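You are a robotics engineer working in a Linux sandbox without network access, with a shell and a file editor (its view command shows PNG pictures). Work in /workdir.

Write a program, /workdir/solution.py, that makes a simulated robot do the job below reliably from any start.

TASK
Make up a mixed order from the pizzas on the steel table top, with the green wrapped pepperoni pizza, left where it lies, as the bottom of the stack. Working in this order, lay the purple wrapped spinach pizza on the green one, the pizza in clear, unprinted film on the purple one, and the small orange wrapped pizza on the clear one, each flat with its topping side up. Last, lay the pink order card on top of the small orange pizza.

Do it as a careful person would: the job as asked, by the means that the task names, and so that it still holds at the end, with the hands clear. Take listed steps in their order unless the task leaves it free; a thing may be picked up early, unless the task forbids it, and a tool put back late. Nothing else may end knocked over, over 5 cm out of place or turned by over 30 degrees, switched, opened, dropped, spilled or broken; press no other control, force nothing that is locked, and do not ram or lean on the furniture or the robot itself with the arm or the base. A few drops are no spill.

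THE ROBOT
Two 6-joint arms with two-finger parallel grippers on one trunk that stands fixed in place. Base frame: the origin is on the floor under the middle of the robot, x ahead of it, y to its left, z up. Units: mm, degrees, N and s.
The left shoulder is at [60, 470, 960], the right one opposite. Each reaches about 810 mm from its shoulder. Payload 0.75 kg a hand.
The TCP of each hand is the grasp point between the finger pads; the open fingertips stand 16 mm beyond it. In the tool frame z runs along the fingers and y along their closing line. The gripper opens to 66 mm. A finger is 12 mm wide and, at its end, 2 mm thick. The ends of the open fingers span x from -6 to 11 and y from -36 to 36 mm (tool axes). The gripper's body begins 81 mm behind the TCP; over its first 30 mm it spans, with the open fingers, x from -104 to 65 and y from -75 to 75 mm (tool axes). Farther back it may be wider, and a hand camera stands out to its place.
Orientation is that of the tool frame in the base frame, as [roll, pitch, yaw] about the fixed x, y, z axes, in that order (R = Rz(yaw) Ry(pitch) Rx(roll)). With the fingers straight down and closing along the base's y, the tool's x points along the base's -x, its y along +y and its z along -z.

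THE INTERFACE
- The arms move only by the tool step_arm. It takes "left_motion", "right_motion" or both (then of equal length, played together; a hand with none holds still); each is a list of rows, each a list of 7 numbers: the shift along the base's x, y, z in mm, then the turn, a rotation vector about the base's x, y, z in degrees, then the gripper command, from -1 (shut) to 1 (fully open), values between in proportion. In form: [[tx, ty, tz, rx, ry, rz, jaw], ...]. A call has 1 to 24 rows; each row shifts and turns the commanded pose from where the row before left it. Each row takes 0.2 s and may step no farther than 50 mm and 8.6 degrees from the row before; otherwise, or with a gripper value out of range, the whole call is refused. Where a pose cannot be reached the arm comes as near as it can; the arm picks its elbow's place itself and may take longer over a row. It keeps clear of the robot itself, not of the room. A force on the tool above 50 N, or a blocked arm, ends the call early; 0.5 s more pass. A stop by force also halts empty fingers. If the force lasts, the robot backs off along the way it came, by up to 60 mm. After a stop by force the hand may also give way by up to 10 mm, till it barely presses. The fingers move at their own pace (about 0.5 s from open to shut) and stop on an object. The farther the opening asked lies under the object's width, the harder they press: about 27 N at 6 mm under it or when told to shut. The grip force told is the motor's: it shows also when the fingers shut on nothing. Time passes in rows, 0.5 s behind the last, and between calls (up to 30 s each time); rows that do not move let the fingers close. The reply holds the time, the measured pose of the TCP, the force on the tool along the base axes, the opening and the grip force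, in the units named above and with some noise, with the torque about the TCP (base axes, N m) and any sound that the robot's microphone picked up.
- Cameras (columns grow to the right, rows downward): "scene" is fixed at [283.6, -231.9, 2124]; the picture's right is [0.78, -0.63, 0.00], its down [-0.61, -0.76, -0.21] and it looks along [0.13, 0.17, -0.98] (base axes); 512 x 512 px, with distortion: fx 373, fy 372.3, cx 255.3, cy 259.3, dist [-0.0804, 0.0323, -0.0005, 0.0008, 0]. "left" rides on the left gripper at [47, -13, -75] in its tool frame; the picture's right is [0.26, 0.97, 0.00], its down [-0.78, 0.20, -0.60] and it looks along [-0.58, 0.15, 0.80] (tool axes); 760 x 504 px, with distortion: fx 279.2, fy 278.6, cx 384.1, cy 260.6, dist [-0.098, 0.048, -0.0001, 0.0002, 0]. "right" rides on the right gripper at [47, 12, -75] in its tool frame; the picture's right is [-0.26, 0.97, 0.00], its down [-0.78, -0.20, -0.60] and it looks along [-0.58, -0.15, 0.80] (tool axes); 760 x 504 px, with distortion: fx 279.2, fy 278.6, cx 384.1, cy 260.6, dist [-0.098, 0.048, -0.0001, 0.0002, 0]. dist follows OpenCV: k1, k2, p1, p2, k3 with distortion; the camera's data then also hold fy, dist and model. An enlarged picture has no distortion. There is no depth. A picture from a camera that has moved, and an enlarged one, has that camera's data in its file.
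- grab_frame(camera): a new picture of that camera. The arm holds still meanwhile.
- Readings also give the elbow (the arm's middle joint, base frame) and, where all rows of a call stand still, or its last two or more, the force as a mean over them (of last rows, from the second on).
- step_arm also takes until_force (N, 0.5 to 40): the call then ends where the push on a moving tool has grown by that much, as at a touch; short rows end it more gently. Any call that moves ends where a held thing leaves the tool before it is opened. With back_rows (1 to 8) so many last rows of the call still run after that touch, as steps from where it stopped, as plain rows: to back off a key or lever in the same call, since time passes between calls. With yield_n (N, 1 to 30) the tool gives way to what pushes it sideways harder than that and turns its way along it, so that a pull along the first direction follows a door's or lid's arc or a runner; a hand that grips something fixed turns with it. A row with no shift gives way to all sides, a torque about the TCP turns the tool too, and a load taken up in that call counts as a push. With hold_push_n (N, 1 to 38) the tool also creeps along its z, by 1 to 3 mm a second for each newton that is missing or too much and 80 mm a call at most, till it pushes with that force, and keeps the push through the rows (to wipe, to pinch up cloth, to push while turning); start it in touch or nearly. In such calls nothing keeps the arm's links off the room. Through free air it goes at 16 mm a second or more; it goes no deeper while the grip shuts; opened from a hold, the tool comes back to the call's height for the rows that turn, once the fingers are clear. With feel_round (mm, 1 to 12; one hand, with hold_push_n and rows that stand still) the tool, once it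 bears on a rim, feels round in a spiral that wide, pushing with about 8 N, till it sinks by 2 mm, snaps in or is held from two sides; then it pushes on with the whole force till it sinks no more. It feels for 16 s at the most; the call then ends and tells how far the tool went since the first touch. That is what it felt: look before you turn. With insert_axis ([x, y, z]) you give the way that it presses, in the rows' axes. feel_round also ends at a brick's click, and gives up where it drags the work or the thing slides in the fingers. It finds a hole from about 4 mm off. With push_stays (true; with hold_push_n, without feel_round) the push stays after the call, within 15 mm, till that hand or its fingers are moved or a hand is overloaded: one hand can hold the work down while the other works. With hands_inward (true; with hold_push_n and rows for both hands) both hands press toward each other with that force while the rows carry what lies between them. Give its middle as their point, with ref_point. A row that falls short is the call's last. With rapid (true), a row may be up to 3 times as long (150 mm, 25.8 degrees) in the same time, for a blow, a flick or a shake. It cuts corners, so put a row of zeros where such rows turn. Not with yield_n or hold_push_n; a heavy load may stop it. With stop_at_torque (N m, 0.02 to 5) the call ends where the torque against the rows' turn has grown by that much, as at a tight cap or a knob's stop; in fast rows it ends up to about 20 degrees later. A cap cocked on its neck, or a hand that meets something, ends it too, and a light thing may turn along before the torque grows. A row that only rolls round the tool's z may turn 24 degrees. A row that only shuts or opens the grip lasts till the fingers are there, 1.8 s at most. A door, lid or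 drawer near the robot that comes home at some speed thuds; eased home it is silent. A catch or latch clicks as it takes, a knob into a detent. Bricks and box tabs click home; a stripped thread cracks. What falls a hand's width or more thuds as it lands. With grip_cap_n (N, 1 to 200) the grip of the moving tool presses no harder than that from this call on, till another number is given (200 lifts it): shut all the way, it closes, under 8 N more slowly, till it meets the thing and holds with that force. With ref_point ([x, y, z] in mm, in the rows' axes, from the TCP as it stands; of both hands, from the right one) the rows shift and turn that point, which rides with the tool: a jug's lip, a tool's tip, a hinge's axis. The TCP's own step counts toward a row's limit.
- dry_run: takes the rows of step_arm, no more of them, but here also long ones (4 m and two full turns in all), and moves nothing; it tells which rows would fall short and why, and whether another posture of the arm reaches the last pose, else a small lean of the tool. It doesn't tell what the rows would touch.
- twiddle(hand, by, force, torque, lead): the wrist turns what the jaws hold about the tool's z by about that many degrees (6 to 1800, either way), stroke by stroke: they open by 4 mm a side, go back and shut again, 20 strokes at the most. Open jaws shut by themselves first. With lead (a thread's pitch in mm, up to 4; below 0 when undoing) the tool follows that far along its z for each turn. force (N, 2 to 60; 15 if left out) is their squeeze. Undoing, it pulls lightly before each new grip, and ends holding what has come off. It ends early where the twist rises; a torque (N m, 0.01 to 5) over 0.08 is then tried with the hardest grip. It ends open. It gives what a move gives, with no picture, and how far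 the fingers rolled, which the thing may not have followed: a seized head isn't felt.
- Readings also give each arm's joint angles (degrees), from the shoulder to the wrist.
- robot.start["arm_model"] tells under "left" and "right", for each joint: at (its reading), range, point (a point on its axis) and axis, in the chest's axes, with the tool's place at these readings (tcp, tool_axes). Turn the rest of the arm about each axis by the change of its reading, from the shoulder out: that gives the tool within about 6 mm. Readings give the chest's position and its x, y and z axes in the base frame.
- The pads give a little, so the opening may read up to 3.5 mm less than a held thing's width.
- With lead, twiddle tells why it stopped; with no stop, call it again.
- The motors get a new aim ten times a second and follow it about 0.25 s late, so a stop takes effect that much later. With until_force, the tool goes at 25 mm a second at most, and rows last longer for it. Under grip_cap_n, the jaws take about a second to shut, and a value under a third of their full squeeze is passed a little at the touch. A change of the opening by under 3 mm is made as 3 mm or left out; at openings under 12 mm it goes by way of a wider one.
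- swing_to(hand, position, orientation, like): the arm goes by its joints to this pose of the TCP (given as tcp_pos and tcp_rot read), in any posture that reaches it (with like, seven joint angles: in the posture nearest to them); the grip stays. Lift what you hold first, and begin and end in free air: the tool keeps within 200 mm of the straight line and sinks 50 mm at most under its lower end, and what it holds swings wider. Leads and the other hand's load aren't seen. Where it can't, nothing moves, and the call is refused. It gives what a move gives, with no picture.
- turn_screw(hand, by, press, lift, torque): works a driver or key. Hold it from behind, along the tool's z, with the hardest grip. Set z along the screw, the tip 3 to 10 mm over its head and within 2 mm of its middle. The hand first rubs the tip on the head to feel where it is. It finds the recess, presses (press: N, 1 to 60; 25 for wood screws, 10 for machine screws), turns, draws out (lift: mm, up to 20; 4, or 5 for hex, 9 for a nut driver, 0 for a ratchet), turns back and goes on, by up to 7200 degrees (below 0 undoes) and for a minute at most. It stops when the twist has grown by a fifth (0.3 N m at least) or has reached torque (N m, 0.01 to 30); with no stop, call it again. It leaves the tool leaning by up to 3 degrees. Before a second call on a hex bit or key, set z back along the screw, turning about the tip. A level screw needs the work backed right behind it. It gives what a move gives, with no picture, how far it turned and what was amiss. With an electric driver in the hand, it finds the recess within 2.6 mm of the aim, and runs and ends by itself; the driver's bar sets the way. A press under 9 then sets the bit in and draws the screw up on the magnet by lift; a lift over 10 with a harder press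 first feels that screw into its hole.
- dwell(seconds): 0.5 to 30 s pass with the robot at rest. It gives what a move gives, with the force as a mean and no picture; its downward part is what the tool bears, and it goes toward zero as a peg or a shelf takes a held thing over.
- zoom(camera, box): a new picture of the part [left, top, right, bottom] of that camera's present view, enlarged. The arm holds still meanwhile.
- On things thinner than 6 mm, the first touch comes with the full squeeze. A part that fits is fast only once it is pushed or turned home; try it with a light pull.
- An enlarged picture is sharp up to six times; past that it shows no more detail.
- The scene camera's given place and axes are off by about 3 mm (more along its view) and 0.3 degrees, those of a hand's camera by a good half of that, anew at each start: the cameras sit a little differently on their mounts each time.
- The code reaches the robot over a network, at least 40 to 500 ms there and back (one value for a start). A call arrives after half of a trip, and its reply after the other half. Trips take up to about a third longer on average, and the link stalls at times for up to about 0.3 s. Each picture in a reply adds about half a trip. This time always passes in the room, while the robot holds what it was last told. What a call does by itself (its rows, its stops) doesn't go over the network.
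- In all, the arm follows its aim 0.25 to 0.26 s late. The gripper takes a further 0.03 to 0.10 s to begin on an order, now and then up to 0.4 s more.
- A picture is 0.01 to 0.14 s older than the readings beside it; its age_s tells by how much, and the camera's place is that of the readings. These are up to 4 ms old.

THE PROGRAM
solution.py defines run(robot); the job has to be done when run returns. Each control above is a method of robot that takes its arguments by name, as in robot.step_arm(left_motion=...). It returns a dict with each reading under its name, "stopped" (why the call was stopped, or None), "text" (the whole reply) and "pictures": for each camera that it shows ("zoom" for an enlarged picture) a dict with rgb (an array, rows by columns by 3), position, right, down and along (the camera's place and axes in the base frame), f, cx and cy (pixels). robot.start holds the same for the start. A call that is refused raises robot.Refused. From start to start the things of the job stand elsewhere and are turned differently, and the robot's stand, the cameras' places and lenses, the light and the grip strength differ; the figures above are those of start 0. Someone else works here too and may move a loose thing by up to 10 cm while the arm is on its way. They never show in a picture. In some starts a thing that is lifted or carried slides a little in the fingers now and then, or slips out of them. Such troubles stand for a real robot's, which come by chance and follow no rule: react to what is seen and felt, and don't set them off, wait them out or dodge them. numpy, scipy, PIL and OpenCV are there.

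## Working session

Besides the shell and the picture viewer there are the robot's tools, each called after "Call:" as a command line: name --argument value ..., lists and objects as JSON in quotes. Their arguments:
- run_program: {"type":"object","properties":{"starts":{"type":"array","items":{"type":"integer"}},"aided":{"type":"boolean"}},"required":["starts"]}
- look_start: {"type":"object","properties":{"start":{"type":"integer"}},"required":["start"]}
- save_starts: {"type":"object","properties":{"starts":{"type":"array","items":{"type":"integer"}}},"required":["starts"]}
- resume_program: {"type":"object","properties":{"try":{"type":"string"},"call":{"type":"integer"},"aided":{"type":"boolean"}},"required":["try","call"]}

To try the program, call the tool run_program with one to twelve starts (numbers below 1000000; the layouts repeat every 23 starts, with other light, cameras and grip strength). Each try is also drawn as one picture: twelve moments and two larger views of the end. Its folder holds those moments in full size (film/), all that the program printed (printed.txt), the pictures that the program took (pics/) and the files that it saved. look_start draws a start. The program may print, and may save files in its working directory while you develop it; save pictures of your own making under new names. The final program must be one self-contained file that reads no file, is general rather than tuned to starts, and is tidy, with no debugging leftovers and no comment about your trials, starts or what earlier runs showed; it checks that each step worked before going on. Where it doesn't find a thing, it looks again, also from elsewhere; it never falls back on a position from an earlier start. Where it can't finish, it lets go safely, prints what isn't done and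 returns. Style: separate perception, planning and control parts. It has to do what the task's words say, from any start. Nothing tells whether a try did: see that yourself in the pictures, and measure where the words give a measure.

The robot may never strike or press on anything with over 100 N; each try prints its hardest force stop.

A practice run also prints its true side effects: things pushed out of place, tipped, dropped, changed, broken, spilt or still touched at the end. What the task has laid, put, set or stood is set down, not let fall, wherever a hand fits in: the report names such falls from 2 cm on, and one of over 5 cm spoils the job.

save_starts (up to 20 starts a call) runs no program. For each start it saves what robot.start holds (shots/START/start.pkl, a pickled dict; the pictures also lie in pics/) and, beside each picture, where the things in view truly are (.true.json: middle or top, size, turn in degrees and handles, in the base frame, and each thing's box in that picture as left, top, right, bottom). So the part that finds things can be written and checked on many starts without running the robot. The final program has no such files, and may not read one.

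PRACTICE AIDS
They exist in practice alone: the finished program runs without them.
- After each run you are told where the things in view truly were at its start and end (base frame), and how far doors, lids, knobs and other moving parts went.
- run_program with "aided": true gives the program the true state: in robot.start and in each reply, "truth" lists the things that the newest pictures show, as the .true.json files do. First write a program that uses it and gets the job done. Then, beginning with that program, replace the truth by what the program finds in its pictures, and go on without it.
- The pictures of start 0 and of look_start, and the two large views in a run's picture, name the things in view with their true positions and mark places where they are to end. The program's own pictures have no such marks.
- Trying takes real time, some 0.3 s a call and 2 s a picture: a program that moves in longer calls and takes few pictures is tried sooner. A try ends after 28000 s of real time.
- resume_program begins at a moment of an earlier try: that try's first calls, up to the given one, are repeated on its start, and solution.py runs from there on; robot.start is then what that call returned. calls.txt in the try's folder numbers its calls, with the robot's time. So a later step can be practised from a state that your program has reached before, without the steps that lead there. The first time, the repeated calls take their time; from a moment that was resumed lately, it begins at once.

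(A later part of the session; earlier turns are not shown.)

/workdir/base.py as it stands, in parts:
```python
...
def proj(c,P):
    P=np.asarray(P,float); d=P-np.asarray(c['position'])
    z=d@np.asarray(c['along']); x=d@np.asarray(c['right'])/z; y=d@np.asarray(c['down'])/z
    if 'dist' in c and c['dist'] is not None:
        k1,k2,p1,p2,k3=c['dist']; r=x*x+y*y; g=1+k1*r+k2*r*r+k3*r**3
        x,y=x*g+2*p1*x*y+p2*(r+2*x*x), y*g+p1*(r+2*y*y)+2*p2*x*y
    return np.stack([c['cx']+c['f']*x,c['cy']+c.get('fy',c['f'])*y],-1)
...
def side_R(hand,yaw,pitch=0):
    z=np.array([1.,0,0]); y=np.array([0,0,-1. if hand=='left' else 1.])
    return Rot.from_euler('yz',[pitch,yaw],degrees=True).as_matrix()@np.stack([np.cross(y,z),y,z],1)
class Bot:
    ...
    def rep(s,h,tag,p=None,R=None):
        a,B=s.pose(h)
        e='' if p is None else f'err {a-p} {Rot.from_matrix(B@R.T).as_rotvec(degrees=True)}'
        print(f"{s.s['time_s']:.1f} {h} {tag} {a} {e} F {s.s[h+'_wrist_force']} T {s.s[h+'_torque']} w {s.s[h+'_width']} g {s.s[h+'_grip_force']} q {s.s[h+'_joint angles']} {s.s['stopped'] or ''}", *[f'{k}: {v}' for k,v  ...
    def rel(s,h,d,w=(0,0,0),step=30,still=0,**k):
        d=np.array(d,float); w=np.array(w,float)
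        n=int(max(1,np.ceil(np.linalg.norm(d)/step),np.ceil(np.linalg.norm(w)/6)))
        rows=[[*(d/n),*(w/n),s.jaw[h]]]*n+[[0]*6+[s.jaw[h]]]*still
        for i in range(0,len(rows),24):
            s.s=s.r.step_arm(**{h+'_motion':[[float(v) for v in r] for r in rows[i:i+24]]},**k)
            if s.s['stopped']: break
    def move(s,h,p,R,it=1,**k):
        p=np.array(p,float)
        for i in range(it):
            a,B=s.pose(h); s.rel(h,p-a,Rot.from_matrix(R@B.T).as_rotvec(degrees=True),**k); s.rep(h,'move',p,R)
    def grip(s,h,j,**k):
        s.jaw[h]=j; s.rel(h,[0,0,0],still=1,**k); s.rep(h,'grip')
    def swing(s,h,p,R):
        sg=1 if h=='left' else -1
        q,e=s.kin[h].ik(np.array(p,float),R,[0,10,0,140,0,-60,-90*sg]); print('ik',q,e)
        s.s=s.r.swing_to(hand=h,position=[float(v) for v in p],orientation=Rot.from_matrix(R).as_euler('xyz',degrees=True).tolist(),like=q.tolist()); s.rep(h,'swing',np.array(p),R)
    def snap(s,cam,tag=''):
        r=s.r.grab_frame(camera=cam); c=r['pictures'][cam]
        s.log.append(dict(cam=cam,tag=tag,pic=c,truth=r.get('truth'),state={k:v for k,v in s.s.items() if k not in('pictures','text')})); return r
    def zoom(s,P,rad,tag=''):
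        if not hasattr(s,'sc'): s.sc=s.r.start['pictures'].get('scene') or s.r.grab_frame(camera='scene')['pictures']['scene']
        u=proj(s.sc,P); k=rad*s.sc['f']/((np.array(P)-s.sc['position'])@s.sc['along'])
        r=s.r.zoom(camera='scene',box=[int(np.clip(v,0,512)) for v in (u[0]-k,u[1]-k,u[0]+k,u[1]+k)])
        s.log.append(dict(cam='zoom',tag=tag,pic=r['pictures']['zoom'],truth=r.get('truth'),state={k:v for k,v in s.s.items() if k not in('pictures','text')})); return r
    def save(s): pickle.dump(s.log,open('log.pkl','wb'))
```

```bash
cd /workdir; d=$(ls -d runs/* | tail -1); ls $d; cut -c1-230 $d/printed.txt | head -30
```

```text
calls.txt
film
film.png
log.pkl
pics
printed.txt
solution.py
start.pkl
ik [-22.7 -44.4   0.  166.8 -38.  -38.9 121.3] 1.083988836726553e-11
3.3 left swing [ 340.5  504.  1051.3] err [ 1.5  1.  -3.7] [-0.   0.9  0.2] F [12.3, 3.0, 2.5] T [-0.04, 0.29, 0.27] w 66.0 g 0.0 q [-22.5, -43.6, 0.0, 166.7, -37.7, -38.4, 120.8] 
ik [ 39.4 -38.9   0.  163.9  55.1 -50.7  47.7] 1.3510694924787858e-13
6.9 right swing [ 341.3 -402.8 1052.9] err [ 1.3  1.2 -6.1] [-0.2  1.4 -0. ] F [7.5, 8.5, 1.1] T [0.06, 0.33, 0.17] w 66.0 g 0.0 q [39.4, -38.1, 0.0, 163.8, 55.8, -50.0, 47.5] 
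8.4 left move [ 373.3  502.7 1050.5] err [-5.7 -0.3 -4.5] [0.1 0.7 0.2] F [-12.3, -1.4, 0.6] T [0.01, 0.37, 0.04] w 66.0 g 0.1 q [-15.7, -32.9, 0.0, 162.5, -24.0, -41.5, 108.1] 
9.1 left move [ 379.7  502.7 1055.3] err [ 0.7 -0.3  0.3] [ 0.1 -0.1 -0.1] F [-11.9, -2.6, -0.1] T [0.01, 0.33, 0.09] w 66.0 g 0.1 q [-15.5, -31.6, 0.0, 161.3, -23.7, -42.3, 107.8] 
10.4 left move [383.3 503.4 994.5] err [4.3 0.4 9.5] [ 0.2 -1.2 -0.1] F [3.4, 2.3, 9.7] T [0.04, 0.22, -0.07] w 66.0 g 0.0 q [-15.3, -9.5, 0.0, 166.1, -16.7, -68.7, 96.3] 
11.2 left move [379.8 502.1 984.4] err [ 0.8 -0.9 -0.6] [-0.1 -0.3 -0.2] F [4.4, 0.0, 5.9] T [0.01, -0.15, 0.01] w 66.0 g 0.1 q [-15.3, -7.3, 0.0, 167.2, -16.4, -71.0, 95.6] 
12.4 left move [375.3 502.8 913.2] err [-3.7 -0.2 -1.8] [-0.5  1.1  0.1] F [-4.7, 1.3, 12.8] T [-0.07, 0.28, -0.14] w 66.0 g 0.0 q [-15.8, 23.2, 0.0, 166.9, -16.0, -98.6, 87.7] 
13.2 left move [378.4 503.8 913.3] err [-0.6  0.8 -1.7] [-0.  -0.   0.2] F [-4.5, 0.7, 12.1] T [-0.05, 0.38, -0.1] w 66.0 g 0.1 q [-15.6, 24.5, 0.0, 166.2, -15.7, -100.2, 87.1] 
14.4 left move [382.3 502.3 978.7] err [ 3.3 -0.7 -6.3] [ 0.1  0.4 -0.2] F [6.1, -1.1, -14.1] T [0.0, -0.19, 0.11] w 66.0 g 0.1 q [-15.1, -5.4, 0.0, 166.8, -16.2, -71.7, 95.0] 
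15.2 left move [380.2 503.1 987. ] err [1.2 0.1 2. ] [ 0.1 -0.   0. ] F [11.6, 1.5, -13.7] T [0.04, -0.31, 0.0] w 66.0 g 0.0 q [-15.4, -8.6, 0.0, 166.9, -16.5, -69.1, 95.9] 
16.3 left move [431.3 503.  988.1] err [-7.7  0.   3.1] [ 0.  -0.3  0.2] F [-10.8, 0.7, 3.8] T [-0.03, -0.33, -0.13] w 66.0 g 0.1 q [-10.6, -1.3, 0.0, 157.3, -11.4, -66.8, 94.5] 
17.1 left move [440.4 503.2 983.3] err [ 1.4  0.2 -1.7] [0.1 0.1 0.1] F [-11.0, -2.5, 6.7] T [-0.07, 0.28, 0.08] w 66.0 g 0.1 q [-10.3, 0.9, 0.0, 155.6, -11.1, -66.9, 94.3] 
18.6 left move [ 386.3  503.1 1054.5] err [ 7.3  0.1 -0.5] [-0.1 -0.3 -0.5] F [14.5, 2.1, -3.9] T [-0.04, -0.28, -0.01] w 66.0 g 0.0 q [-15.4, -29.2, 0.0, 160.4, -23.3, -44.0, 107.4] 
19.6 left move [ 378.1  504.2 1055.9] err [-0.9  1.2  0.9] [0.2 0.3 0.2] F [13.8, 6.6, -3.1] T [0.02, -0.16, -0.14] w 66.0 g 0.1 q [-15.7, -32.3, 0.0, 161.3, -24.0, -41.2, 108.2] 
22.4 left move [ 413.1  204.  1055.8] err [-1.9  3.  -1.2] [ 0.6 -0.2 -0.1] F [-4.3, 12.0, 0.8] T [0.02, 0.15, -0.3] w 66.0 g 0.0 q [60.0, 4.5, 0.0, 127.2, 68.8, -68.1, 45.2] 
23.2 left move [ 414.9  200.9 1057.8] err [-0.1 -0.1  0.8] [ 0.  -0.2  0.2] F [-5.9, 11.9, 0.2] T [-0.02, -0.19, 0.04] w 66.0 g 0.1 q [60.1, 4.9, 0.0, 126.1, 69.4, -68.2, 45.0] 
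24.5 left move [415.8 196.7 991.8] err [ 0.8 -4.3  4.8] [-0.7 -0.3  0. ] F [2.6, -3.5, 6.5] T [0.02, 0.36, -0.1] w 66.0 g 0.0 q [60.3, 15.6, 0.0, 128.3, 65.0, -73.3, 58.4] 
25.2 left move [415.  199.4 987.2] err [ 0.  -1.6  0.2] [-0.2 -0.   0. ] F [0.8, -4.0, 6.1] T [-0.05, 0.1, 0.11] w 66.0 g 0.1 q [60.1, 15.8, 0.0, 129.0, 64.8, -73.3, 58.7] 
26.5 left move [414.  202.6 915.6] err [-1.   1.6 -1.4] [ 0.5  0.4 -0.1] F [-3.0, 2.8, 6.9] T [0.0, 0.39, -0.04] w 66.0 g 0.0 q [60.0, 28.6, 0.0, 129.4, 61.9, -78.8, 70.2] 
27.2 left move [413.9 202.5 914. ] err [-1.1  1.5 -3. ] [ 0.4  0.1 -0.2] F [-5.0, 8.3, 7.8] T [0.0, 0.43, -0.01] w 66.0 g 0.1 q [60.0, 29.1, 0.0, 129.4, 61.6, -79.3, 70.8] 
28.5 left move [415.8 201.7 973. ] err [  0.8   0.7 -14. ] [1.5 0.4 0.3] F [-2.1, 1.9, -9.6] T [-0.03, -0.35, 0.09] w 66.0 g 0.1 q [59.9, 18.0, 0.0, 129.4, 64.4, -74.1, 59.4] 
29.3 left move [415.7 201.1 987.6] err [0.7 0.1 0.6] [ 0.1 -0.   0. ] F [-0.5, 1.3, -9.8] T [-0.05, -0.31, 0.14] w 66.0 g 0.1 q [59.9, 15.6, 0.0, 129.3, 64.6, -73.2, 58.5] 
30.3 left move [471.7 201.5 998.7] err [-3.3  0.5 11.7] [-1.6 -0.6  0. ] F [-8.9, 9.5, 3.7] T [-0.08, -0.22, 0.31] w 66.0 g 0.1 q [51.7, 18.1, 0.0, 122.0, 58.3, -67.1, 58.4] 
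31.1 left move [476.4 200.2 987.1] err [ 1.4 -0.8  0.1] [-0.2  0.2 -0. ] F [-9.3, 8.7, 4.3] T [-0.08, 0.0, 0.14] w 66.0 g 0.1 q [51.2, 19.9, 0.0, 121.4, 58.0, -66.7, 58.1] 
32.5 left move [ 422.   197.  1048.5] err [ 7.  -4.  -8.5] [1.  0.3 0. ] F [9.7, -11.9, -4.5] T [0.05, 0.22, -0.3] w 66.0 g 0.1 q [59.3, 6.9, 0.0, 125.2, 68.4, -67.5, 45.3] 
33.3 left move [ 414.5  200.4 1057.9] err [-0.5 -0.6  0.9] [-0.1  0.1  0.1] F [9.0, -12.6, -4.4] T [0.0, 0.2, -0.35] w 66.0 g 0.0 q [60.2, 4.7, 0.0, 126.0, 69.6, -67.8, 44.8] 
35.5 left move [ 426.5    4.1 1062.9] err [-6.1  4.9  5.9] [-1.   0.5  0. ] F [-9.6, 12.9, -0.1] T [-0.21, -0.14, 0.23] w 66.0 g 0.1 q [60.0, 18.9, 0.0, 103.8, 40.6, -40.4, 57.8] 
36.2 left move [ 432.5   -1.  1056. ] err [-0.1 -0.2 -1. ] [-0.1  0.1 -0.2] F [-10.7, 13.2, 0.6] T [-0.19, -0.03, 0.14] w 66.0 g 0.0 q [59.5, 20.6, 0.0, 102.5, 39.5, -40.2, 57.9] 
```

```bash
cd /workdir; cat > show.py <<'E'
import sys,pickle,cv2,numpy as np,glob
d=glob.glob(f'runs/{int(sys.argv[1]):03d}_*')[0]
L=pickle.load(open(d+'/log.pkl','rb'))
if len(sys.argv)==2: print([(i,l['cam'],l['tag']) for i,l in enumerate(L)]); sys.exit()
ims=[]
for i in map(int,sys.argv[2:]):
    im=L[i]['pic']['rgb'][:,:,::-1].copy(); o=np.zeros((512,760,3),np.uint8); o[:im.shape[0],:im.shape[1]]=im[:512,:760]
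    cv2.putText(o,f"{i} {L[i]['cam']} {L[i]['tag']}",(5,20),0,.7,(0,255,255),2); ims.append(o)
n=2
while len(ims)%n: ims.append(ims[0]*0)
cv2.imwrite('pics/v.png',np.vstack([np.hstack(ims[k:k+n]) for k in range(0,len(ims),n)]))
E
python3 show.py 4 11 12 13 17 23 25
```

```text
(no output)
```

View /workdir/pics/v.png

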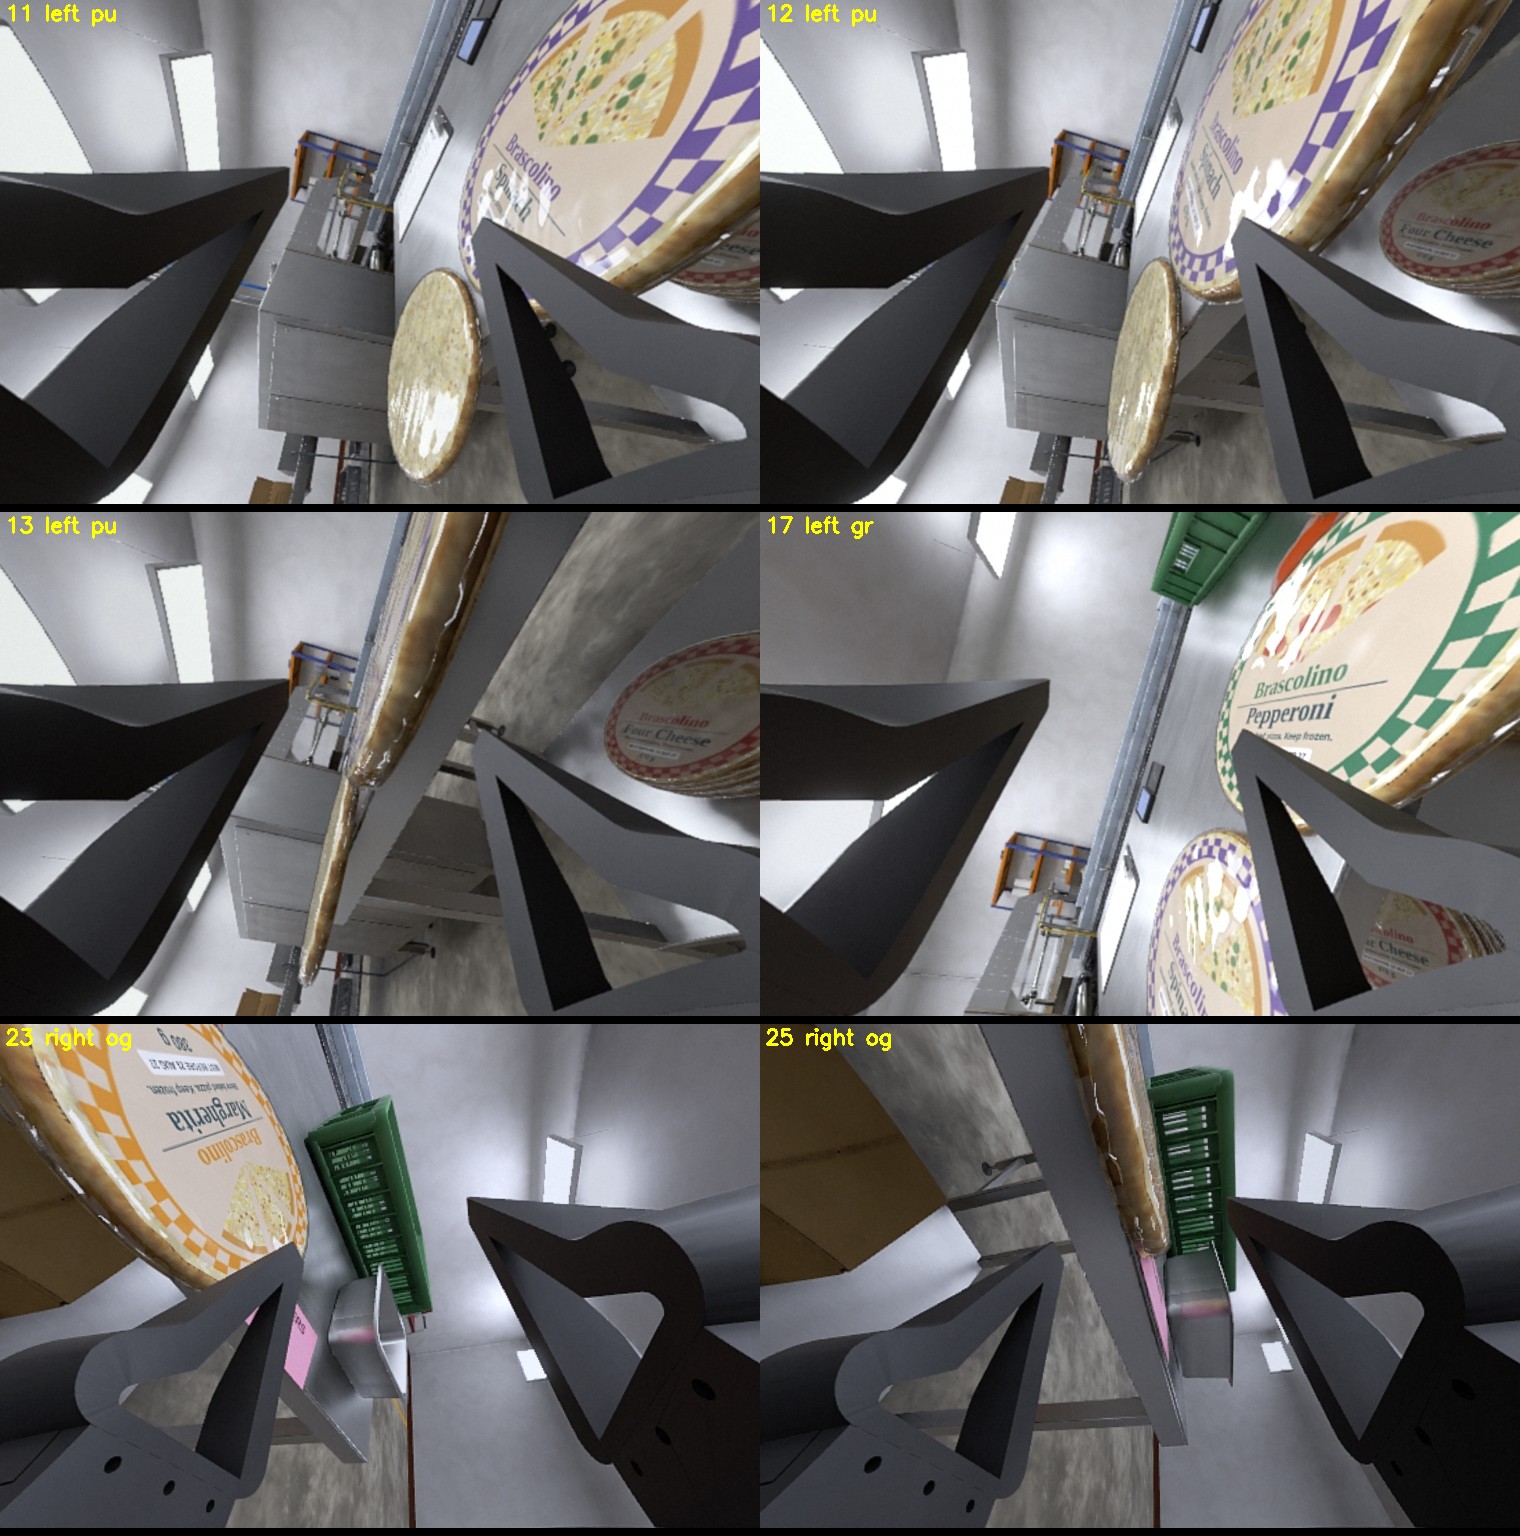

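```bash
cd /workdir; cat > loc1.py <<'E'
from base import *
import sys,glob
d=glob.glob(f'runs/{int(sys.argv[1]):03d}_*')[0]
L=pickle.load(open(d+'/log.pkl','rb')); st=pickle.load(open(d+'/start.pkl','rb'))
T=dict(zip('pu gr cl og cd'.split(),st['truth']))
RES=0.75; N=440
def grid(c,z):
    a=(np.arange(N)-N/2)*RES
    X,Y=np.meshgrid(c[0]-a,c[1]-a,indexing='ij'); return np.stack([X,Y,X*0+z],-1)
def warp(pic,G):
    uv=proj(pic,G).astype(np.float32); bad=((G-pic['position'])@pic['along'])<20; uv[bad]=-10
    return cv2.remap(pic['rgb'],uv[...,0],uv[...,1],cv2.INTER_LINEAR)
def moved(pic,x,o):
    R=Rot.from_rotvec(x[3:],degrees=True).as_matrix(); q=dict(pic)
    q['position']=o+R@(pic['position']-o)+x[:3]
    for k in('right','down','along'): q[k]=R@pic[k]
    return q
def hp(im):
    g=im.astype(np.float32); return cv2.GaussianBlur(g,(0,0),1.0)-cv2.GaussianBlur(g,(0,0),5)
sift=cv2.SIFT_create(contrastThreshold=0.015)
refs={}
for l in L:
    if l['cam']=='zoom' and l['tag']!='cd' and l['tag'] not in refs:
        t=T[l['tag']]; G=grid(t['centre'],t['centre'][2]+t['size'][2]/2); im=warp(l['pic'],G)
        m=(np.hypot(*(G[...,:2]-t['centre'][:2]).transpose(2,0,1))<t['size'][0]*0.44).astype(np.uint8)
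        refs[l['tag']]=(G,im,m,sift.detectAndCompute(im,m))
out=[];res=[]
for i,l in enumerate(L):
    if l['cam'] not in('left','right'): continue
    G,ref,m,(k0,d0)=refs[l['tag']]; pic=l['pic']; o=np.array(l['state'][l['cam']+'_tcp_pos'])
    x=np.zeros(6)
    try:
      for it in range(5):
        q=moved(pic,x,o); w=warp(q,G)
        if it==0: w0=w
        if it<2:
            k1,d1=sift.detectAndCompute(w,None)
            mm=[a for a,b in cv2.BFMatcher().knnMatch(d0,d1,k=2) if a.distance<0.85*b.distance]
            A=np.float32([k0[a.queryIdx].pt for a in mm]); B=np.float32([k1[a.trainIdx].pt for a in mm])
            H,inl=cv2.findHomography(A,B,cv2.RANSAC,4); inl=inl.ravel()>0; A=A[inl];B=B[inl]; ns=len(A)
        else:
            a,b=hp(ref),hp(w); A=[];B=[]; h=14; s=6
            for v in range(30,N-30,14):
                for u in range(30,N-30,14):
                    if not m[v,u]: continue
                    c=cv2.matchTemplate(b[v-h-s:v+h+s+1,u-h-s:u+h+s+1],a[v-h:v+h+1,u-h:u+h+1],cv2.TM_CCOEFF_NORMED)
                    _,mx,_,(a0,b0)=cv2.minMaxLoc(c)
                    if mx>0.6 and 0<a0<2*s and 0<b0<2*s:
                        du=.5*(c[b0,a0-1]-c[b0,a0+1])/(c[b0,a0-1]+c[b0,a0+1]-2*mx); dv=.5*(c[b0-1,a0]-c[b0+1,a0])/(c[b0-1,a0]+c[b0+1,a0]-2*mx)
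                        A.append((u,v));B.append((u+a0-s+du,v+b0-s+dv))
            A=np.array(A,float);B=np.array(B)
        W=lambda p: G[0,0]-np.c_[p[:,1],p[:,0],0*p[:,0]]*RES
        P=W(A); uv=proj(q,W(B))
        r=least_squares(lambda x:np.r_[(proj(moved(pic,x,o),P)-uv).ravel(),x[:3]/30,x[3:]/10],x,loss='soft_l1',f_scale=.5); x=r.x
      R=Rot.from_euler('xyz',l['state'][l['cam']+'_tcp_rot'],degrees=True).as_matrix()
      print(i,l['cam'],l['tag'],o,ns,len(A),'%.2f'%np.median(abs(r.fun)),x,np.array(l['state'][l['cam']+'_joint angles']))
      out.append(np.hstack([ref,w0,w])); res.append((i,x))
    except Exception as e: print(i,'fail',str(e)[:50])
cv2.imwrite('pics/v.png',np.vstack([out[k] for k in(0,6,12)])[:,:,::-1])
pickle.dump(res,open(d+'/loc.pkl','wb'))
E
python3 loc1.py 4
```

```text
5 left cl [ 379.7  502.7 1055.3] 177 228 0.15 [ 7.1  9.2  4.  -4.8 -0.8  1.9] [-15.5 -31.6   0.  161.3 -23.7 -42.3 107.8]
6 left cl [379.8 502.1 984.4] 96 267 0.25 [ 6.6 12.   5.5 -4.1 -0.9  2.9] [-15.3  -7.3   0.  167.2 -16.4 -71.   95.6]
7 fail OpenCV(4.12.0) /io/opencv/modules/features2d/src/m
8 left cl [380.2 503.1 987. ] 106 265 0.24 [ 6.8 11.9  4.5 -4.1 -0.7  2.9] [-15.4  -8.6   0.  166.9 -16.5 -69.1  95.9]
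9 left cl [440.4 503.2 983.3] 182 257 0.23 [ 5.6 13.7  4.1 -4.3 -0.7  3.2] [-10.3   0.9   0.  155.6 -11.1 -66.9  94.3]
10 left cl [ 378.1  504.2 1055.9] 187 229 0.16 [ 7.2  9.4  4.4 -5.  -0.9  1.9] [-15.7 -32.3   0.  161.3 -24.  -41.2 108.2]
11 left pu [ 414.9  200.9 1057.8] 140 257 0.23 [10.3 16.7 -1.8 -3.5  0.9  2.9] [ 60.1   4.9   0.  126.1  69.4 -68.2  45. ]
12 fail too many indices for array: array is 1-dimensional
13 fail not enough values to unpack (expected 2, got 1)
14 fail OpenCV(4.12.0) /io/opencv/modules/features2d/src/m
15 fail OpenCV(4.12.0) /io/opencv/modules/features2d/src/m
16 left pu [ 414.5  200.4 1057.9] 136 258 0.24 [10.8 15.8 -2.4 -3.5  0.9  3. ] [ 60.2   4.7   0.  126.   69.6 -67.8  44.8]
17 fail OpenCV(4.12.0) /io/opencv/modules/features2d/src/m
18 fail OpenCV(4.12.0) /io/opencv/modules/features2d/src/m
19 fail OpenCV(4.12.0) /io/opencv/modules/features2d/src/m
20 fail OpenCV(4.12.0) /io/opencv/modules/features2d/src/m
21 fail OpenCV(4.12.0) /io/opencv/modules/features2d/src/m
22 fail OpenCV(4.12.0) /io/opencv/modules/features2d/src/m
23 right og [ 380.7 -404.4 1059.1] 51 193 0.21 [  5.5 -19.   -8.3   0.7   3.2  -3.6] [ 28.2 -28.7   0.  159.   39.3 -48.   61.3]
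24 fail OpenCV(4.12.0) /io/opencv/modules/features2d/src/m
25 fail OpenCV(4.12.0) /io/opencv/modules/features2d/src/m
26 fail OpenCV(4.12.0) /io/opencv/modules/features2d/src/m
27 right og [ 440.6 -404.2  989.8] 36 125 0.32 [  5.4 -25.4  -5.   -0.4   2.4  -5.3] [ 20.    0.6   0.  153.8  21.8 -66.4  80.8]
28 right og [ 379.8 -403.3 1058.9] 49 192 0.19 [  5.8 -18.7  -8.2   0.7   3.2  -3.5] [ 29.  -29.    0.  158.7  41.1 -47.5  59.5]
29 right gr [ 416.  -176.9 1056.9] 65 242 0.23 [ 15.2 -22.9  -7.4  -0.9   2.6  -3.9] [ 49.6  -1.5   0.  134.4  33.  -47.9  66.3]
30 fail OpenCV(4.12.0) /io/opencv/modules/features2d/src/m
31 fail OpenCV(4.12.0) /io/opencv/modules/features2d/src/m
32 fail OpenCV(4.12.0) /io/opencv/modules/features2d/src/m
33 fail OpenCV(4.12.0) /io/opencv/modules/features2d/src/m
34 right gr [ 416.  -179.1 1056.2] 59 246 0.23 [ 15.3 -22.3  -7.6  -1.1   2.7  -3.8] [ 49.8  -1.6   0.  134.5  34.5 -48.1  65.5]Traceback (most recent call last):
  File "/workdir/loc1.py", line 59, in <module>
    cv2.imwrite('pics/v.png',np.vstack([out[k] for k in(0,6,12)])[:,:,::-1])
                                        ~~~^^^
IndexError: list index out of range
```

View /workdir/pics/v.png

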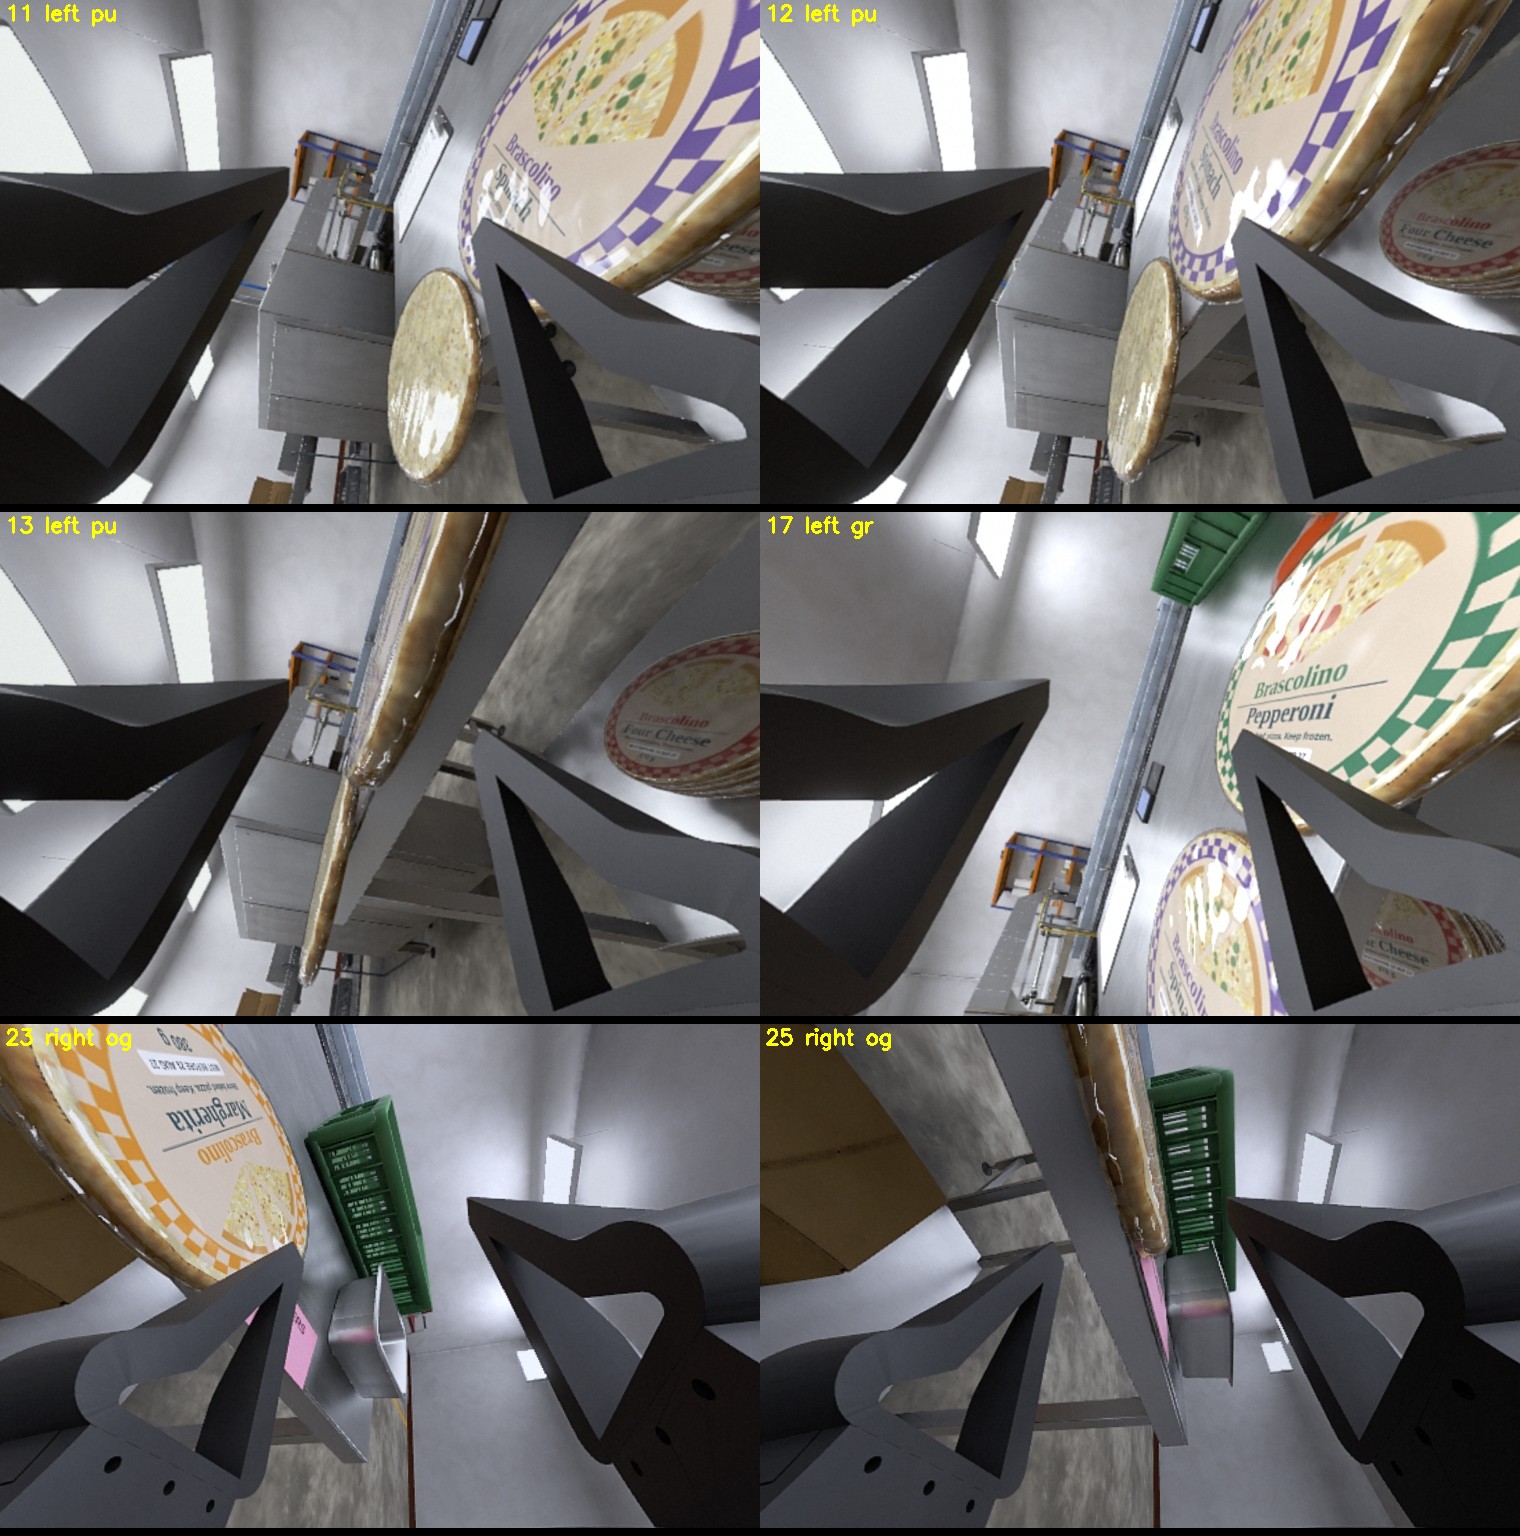

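```bash
cd /workdir; cat > e2.py <<'E'
def run(robot):
    b=Bot(robot); T=robot.start['truth']
    pickle.dump(robot.start,open('start.pkl','wb'))
    def tr(tag,cams=('left',)):
        for c in cams: r=b.snap(c,tag)
        print(tag,[(t['centre'],t['yaw'],t['tilt'],t['foot_top_z']) for t in r['truth'][:2]])
    try:
        pu,gr,cl,og,cd=[np.array(t['centre']) for t in T]
        h='left'
        b.swing('left',cl+[-220,0,150],side_R('left',0))
        b.swing('right',np.array([400,-160,990.]),side_R('right',70))
        off=np.array([9,19,-1.]); E=Rot.from_rotvec([-3,.9,3.5],degrees=True).as_matrix()
        R=side_R(h,-3); a=R[:,2]; Rr=E.T@R
        b.move(h,pu-a*190+[0,0,100]-off,Rr)
        b.move(h,pu-a*190-off,Rr,it=2)
        b.move(h,pu-a*135-off,Rr,step=10)
        b.move(h,pu-a*121-off,Rr,it=2,step=5); tr('in',('left','right'))
        b.grip(h,-1); tr('grip')
        b.move(h,pu-a*121-off+[0,0,25],Rr,step=5); tr('up25',('left','right'))
        b.move(h,pu-a*121-off+[0,0,60],Rr,step=5); tr('up60',('left','right'))
        b.s=robot.dwell(seconds=5); b.rep(h,'dwell'); tr('dwell')
        b.move('right',[380,-400,1030],side_R('right',50))
        R=side_R(h,-30); a=R[:,2]; Rr=E.T@R
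        b.move(h,gr-a*168-off+[0,0,65],Rr,step=15); tr('over',('left','right'))
        b.move(h,gr-a*168-off+[0,0,25],Rr,step=5,it=2); tr('down',('left','right'))
        b.grip(h,0); b.grip(h,1); tr('open')
        b.move(h,gr-a*230-off+[0,0,22],Rr,step=10,it=2); b.grip(h,-1); tr('out')
        b.move(h,gr-a*163-off+[0,0,22],Rr,step=5); tr('push')
        b.move(h,gr-a*163-off+[0,0,22],Rr,step=5); tr('push',('left','right'))
        b.move(h,gr-a*230-off+[0,0,22],Rr,step=10)
    finally: b.save()
E
cat base.py e2.py > solution.py
```

```text
(no output)
```

Call:
run_program --starts '[0]' --aided true

```text
start 0: the program ran to its end; ended at 52 s after 41 calls; force stops 0; side effects: pizza spinach on the floor; picture: runs/005_start0/film.png
truly, at the start (base frame, mm): wrapped pizza middle [595.0, 201.0, 907.0], turned 177.0 degrees; wrapped pizza middle [580.0, -104.0, 907.0], turned 177.0 degrees; clear-wrapped pizza middle [559.0, 503.0, 905.0], turned 177.0 degrees; small wrapped pizza middle [560.0, -404.0, 909.0], turned 177.0 degrees; order card middle [500.0, -556.0, 898.0], turned -93.0 degrees
truly, at the end (base frame, mm): wrapped pizza middle [242.0, -266.0, 88.0], turned -32.0 degrees; wrapped pizza middle [574.0, -105.0, 907.0], turned 176.0 degrees; clear-wrapped pizza middle [559.0, 503.0, 905.0], turned 177.0 degrees; small wrapped pizza middle [560.0, -404.0, 909.0], turned 177.0 degrees; order card middle [500.0, -556.0, 898.0], turned -93.0 degrees; piece of crust middle [604.0, -687.0, 907.0]; scrap tub middle [603.0, -721.0, 937.0], turned -93.0 degrees; piece of crust middle [601.0, -754.0, 906.0]
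6.6, -80.0, 127.0] 
34.4 left move [426.  -33.7 981.5] err [0.5 5.3 8.5] [-1.5  0.5  0.5] F [-9.2, 16.1, 1.2] T [-0.05, 0.07, 0.26] w 21.3 g 26.7 q [63.3, 33.2, 0.0, 97.4, 42.2, -48.7, 57.7] 
over [([546.0, -81.0, 977.0], 151.0, 3, [957.0, 998.0]), ([580.0, -104.0, 907.0], 177.0, 0, [897.0, 918.0])]
37.1 left move [424.9 -39.9 936.8] err [-0.6 -0.9  3.8] [ 0.4 -0.3 -0.4] F [-7.5, 15.0, 4.3] T [0.26, 0.3, 0.05] w 21.3 g 27.2 q [63.5, 39.3, 0.0, 96.4, 38.9, -51.9, 60.4] 
37.9 left move [424.7 -40.2 934.5] err [-0.8 -1.2  1.5] [ 0.1 -0.6 -0.4] F [-6.4, 13.0, 5.5] T [0.21, 0.2, -0.07] w 21.3 g 27.0 q [63.5, 39.8, 0.0, 96.4, 38.4, -52.6, 61.1] 
down [([545.0, -87.0, 931.0], 150.0, 1, [917.0, 945.0]), ([580.0, -104.0, 907.0], 177.0, 0, [897.0, 918.0])]
39.2 left grip [426.2 -39.4 935.2]  F [-5.9, 14.7, 6.4] T [0.23, 0.21, -0.25] w 33.3 g 0.1 q [63.5, 39.9, 0.0, 96.1, 39.0, -52.7, 61.2] 
40.4 left grip [426.  -39.7 935.3]  F [-4.5, 12.1, 4.2] T [-0.09, -0.2, 0.0] w 66.0 g 0.1 q [63.5, 39.9, 0.0, 96.1, 38.9, -52.7, 61.3] 
open [([544.0, -87.0, 929.0], 150.0, 0, [918.0, 940.0]), ([580.0, -104.0, 907.0], 177.0, 0, [897.0, 918.0])]
42.5 left move [373.3 -11.  915.3] err [  1.5  -3.  -14.7] [ 1.5  0.5 -0.1] F [6.7, -14.0, -10.7] T [0.23, 0.26, -0.2] w 66.0 g 0.1 q [68.4, 36.1, 0.0, 108.4, 41.4, -59.6, 63.4] 
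43.4 left move [372.4  -8.3 929.7] err [ 0.6 -0.3 -0.3] [ 0.1 -0.3  0.2] F [7.2, -14.3, -10.1] T [0.21, 0.29, -0.18] w 66.0 g 0.1 q [68.5, 34.4, 0.0, 109.3, 41.4, -60.5, 63.6] 
44.8 left grip [370.4  -9.4 930.5]  F [4.4, -15.1, -9.1] T [0.14, 0.23, 0.03] w 0.0 g 20.9 q [68.6, 34.3, 0.0, 109.4, 40.9, -60.6, 64.1] 
out [([544.0, -87.0, 929.0], 150.0, 0, [918.0, 940.0]), ([580.0, -104.0, 907.0], 177.0, 0, [897.0, 918.0])]
48.2 left move [426.4 -39.3 947.9] err [-3.4  2.2 17.9] [-1.8 -0.7  0.3] F [-9.3, 15.2, 5.3] T [-0.2, -0.09, 0.24] w 0.0 g 20.5 q [63.5, 38.7, 0.0, 96.1, 39.1, -52.9, 61.5] 
push [([559.0, -95.0, 929.0], 150.0, 0, [918.0, 940.0]), ([580.0, -104.0, 907.0], 177.0, 0, [897.0, 918.0])]
49.7 left move [431.2 -43.5 947.8] err [ 1.4 -2.  17.8] [-1.4 -1.1  0. ] F [-9.4, 15.6, 13.8] T [-0.2, -0.2, 0.21] w 0.0 g 20.1 q [63.1, 39.5, 0.0, 94.6, 38.7, -52.2, 60.8] 
push [([564.0, -100.0, 929.0], 150.0, 0, [918.0, 940.0]), ([580.0, -104.0, 907.0], 177.0, 0, [897.0, 918.0])]
52.0 left move [375.   -5.7 894.4] err [  3.2   2.3 -35.6] [ 3.2  1.9 -0.1] F [6.7, -13.1, -11.2] T [0.24, 0.21, -0.22] w 0.0 g 20.9 q [67.9, 37.8, 0.0, 109.1, 40.9, -59.2, 64.3]  heard: thud
```

```bash
cd /workdir; d=$(ls -d runs/* | tail -1); sed 's/ q \[[^]]*\]//' $d/printed.txt | tail -n +8 | head -20; python3 show.py 5
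```

```text
13.9 left move [449.7 189.9 908.6] err [-1.5  0.8  0.6] [-0.5 -0.2  0.3] F [-9.1, 9.1, 6.7] T [-0.06, -0.3, 0.19] w 66.0 g 0.1 
15.3 left move [466.2 188.8 907.3] err [ 1.   0.5 -0.7] [-0.1 -0.2  0.2] F [-9.1, 8.5, 7.5] T [-0.1, -0.29, 0.21] w 66.0 g 0.1 
16.0 left move [466.4 188.2 906. ] err [ 1.2 -0.1 -2. ] [0.1 0.  0.1] F [-5.0, 4.0, 2.7] T [-0.09, -0.29, 0.15] w 66.0 g 0.0 
in [([595.0, 201.0, 907.0], 177.0, 0, [897.0, 918.0]), ([580.0, -104.0, 907.0], 177.0, 0, [897.0, 918.0])]
17.6 left grip [466.2 186.6 906.3]  F [-2.6, 3.1, 3.1] T [-0.01, -0.18, 0.07] w 21.3 g 26.6 
grip [([595.0, 201.0, 908.0], 177.0, 0, [896.0, 920.0]), ([580.0, -104.0, 907.0], 177.0, 0, [897.0, 918.0])]
19.4 left move [466.5 189.  916.4] err [  1.3   0.7 -16.6] [1.4 1.4 0.3] F [7.5, -9.1, -15.7] T [-0.01, -0.05, 0.03] w 21.3 g 27.2 
up25 [([595.0, 204.0, 914.0], 178.0, 1, [898.0, 930.0]), ([580.0, -104.0, 907.0], 177.0, 0, [897.0, 918.0])]
22.4 left move [466.3 187.2 967. ] err [ 1.1 -1.1 -1. ] [ 0.  0. -0.] F [8.0, -8.7, -13.6] T [-0.06, -0.07, 0.04] w 21.3 g 26.7 
up60 [([595.0, 201.0, 967.0], 177.0, 1, [954.0, 979.0]), ([580.0, -104.0, 907.0], 177.0, 0, [897.0, 918.0])]
28.1 left dwell [466.3 187.2 967. ]  F [7.0, -8.8, -14.4] T [-0.04, -0.05, 0.04] w 21.3 g 27.2 
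dwell [([595.0, 201.0, 967.0], 177.0, 1, [954.0, 979.0]), ([580.0, -104.0, 907.0], 177.0, 0, [897.0, 918.0])]
30.6 right move [ 381.4 -400.4 1023.2] err [ 1.4 -0.4 -6.8] [ 0.8  1.3 -0.1] F [6.9, -1.0, -9.0] T [-0.16, 0.15, -0.28] w 66.0 g 0.1 
34.4 left move [426.  -33.7 981.5] err [0.5 5.3 8.5] [-1.5  0.5  0.5] F [-9.2, 16.1, 1.2] T [-0.05, 0.07, 0.26] w 21.3 g 26.7 
over [([546.0, -81.0, 977.0], 151.0, 3, [957.0, 998.0]), ([580.0, -104.0, 907.0], 177.0, 0, [897.0, 918.0])]
37.1 left move [424.9 -39.9 936.8] err [-0.6 -0.9  3.8] [ 0.4 -0.3 -0.4] F [-7.5, 15.0, 4.3] T [0.26, 0.3, 0.05] w 21.3 g 27.2 
37.9 left move [424.7 -40.2 934.5] err [-0.8 -1.2  1.5] [ 0.1 -0.6 -0.4] F [-6.4, 13.0, 5.5] T [0.21, 0.2, -0.07] w 21.3 g 27.0 
down [([545.0, -87.0, 931.0], 150.0, 1, [917.0, 945.0]), ([580.0, -104.0, 907.0], 177.0, 0, [897.0, 918.0])]
39.2 left grip [426.2 -39.4 935.2]  F [-5.9, 14.7, 6.4] T [0.23, 0.21, -0.25] w 33.3 g 0.1 
40.4 left grip [426.  -39.7 935.3]  F [-4.5, 12.1, 4.2] T [-0.09, -0.2, 0.0] w 66.0 g 0.1 
[(0, 'left', 'in'), (1, 'right', 'in'), (2, 'left', 'grip'), (3, 'left', 'up25'), (4, 'right', 'up25'), (5, 'left', 'up60'), (6, 'right', 'up60'), (7, 'left', 'dwell'), (8, 'left', 'over'), (9, 'right', 'over'), (10, 'left', 'down'), (11, 'right', 'down'), (12, 'left', 'open'), (13, 'left', 'out'), (14, 'left', 'push'), (15, 'left', 'push'), (16, 'right', 'push')]
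```

```bash
cd /workdir; cat > e3.py <<'E'
def run(robot):
    b=Bot(robot); T=robot.start['truth']
    pickle.dump(robot.start,open('start.pkl','wb'))
    rng=np.random.default_rng(int(T[0]['centre'][0])); M=[]; cmd={}
    def go(h,p,R,step=30):
        p=np.array(p,float); a,B=cmd[h]
        b.rel(h,p-a,Rot.from_matrix(R@B.T).as_rotvec(degrees=True),step=step); cmd[h]=(p,R)
        M.append(dict(h=h,p=p,R=R,step=step,s={k:v for k,v in b.s.items() if k not in('pictures','truth')}))
        if b.s['stopped']: print(b.s['stopped'])
    try:
        pu,gr,cl,og,cd=[np.array(t['centre']) for t in T]
        for h,c in (('left',cl),('right',og)):
            cmd[h]=(np.array([360,c[1],1080.]),side_R(h,0)); b.swing(h,*cmd[h])
        home=dict(cmd)
        for n,t in zip('pu gr cl og cd'.split(),T): b.zoom(t['centre'],190,n)
        for h,c,n,yaw in (('left',cl,'cl',0),('left',pu,'pu',-15),('left',gr,'gr',-45),('left',None,0,0),('right',og,'og',5),('right',gr,'gr',30)):
            if c is None:
                go(h,*home[h]); continue
            sg=1 if h=='left' else -1
            for dy,pitch,el,dist,roll in ((0,40,45,260,0),(-15,15,35,240,0),(15,0,32,220,0),(0,0,25,200,0),(5,20,30,230,25)):
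                R=side_R(h,yaw+dy,pitch)@Rot.from_euler('z',roll,degrees=True).as_matrix(); a=side_R(h,yaw+dy+12*sg,el)[:,2]
                go(h,c-a*dist,R); b.snap(h,n)
            R=side_R(h,yaw+10*sg*(n!='cl')); p0=c-R[:,2]*130+[0,0,150]
            for k in range(14):
                p=cmd[h][0]+rng.normal(size=3)*6 if k%3==2 else p0+rng.uniform(-1,1,3)*[40,40,25]
                go(h,p,R,step=[5,10,20,30][k%4])
    finally:
        b.save(); pickle.dump(M,open('moves.pkl','wb'))
E
cat base.py e3.py > solution.py; python3 show.py 5 5 6 8 11; python3 -c "
import cv2; i=cv2.imread('pics/v.png'); cv2.imwrite('pics/v.png',cv2.resize(i,None,fx=.75,fy=.75,interpolation=cv2.INTER_AREA))"
```

```text
(no output)
```

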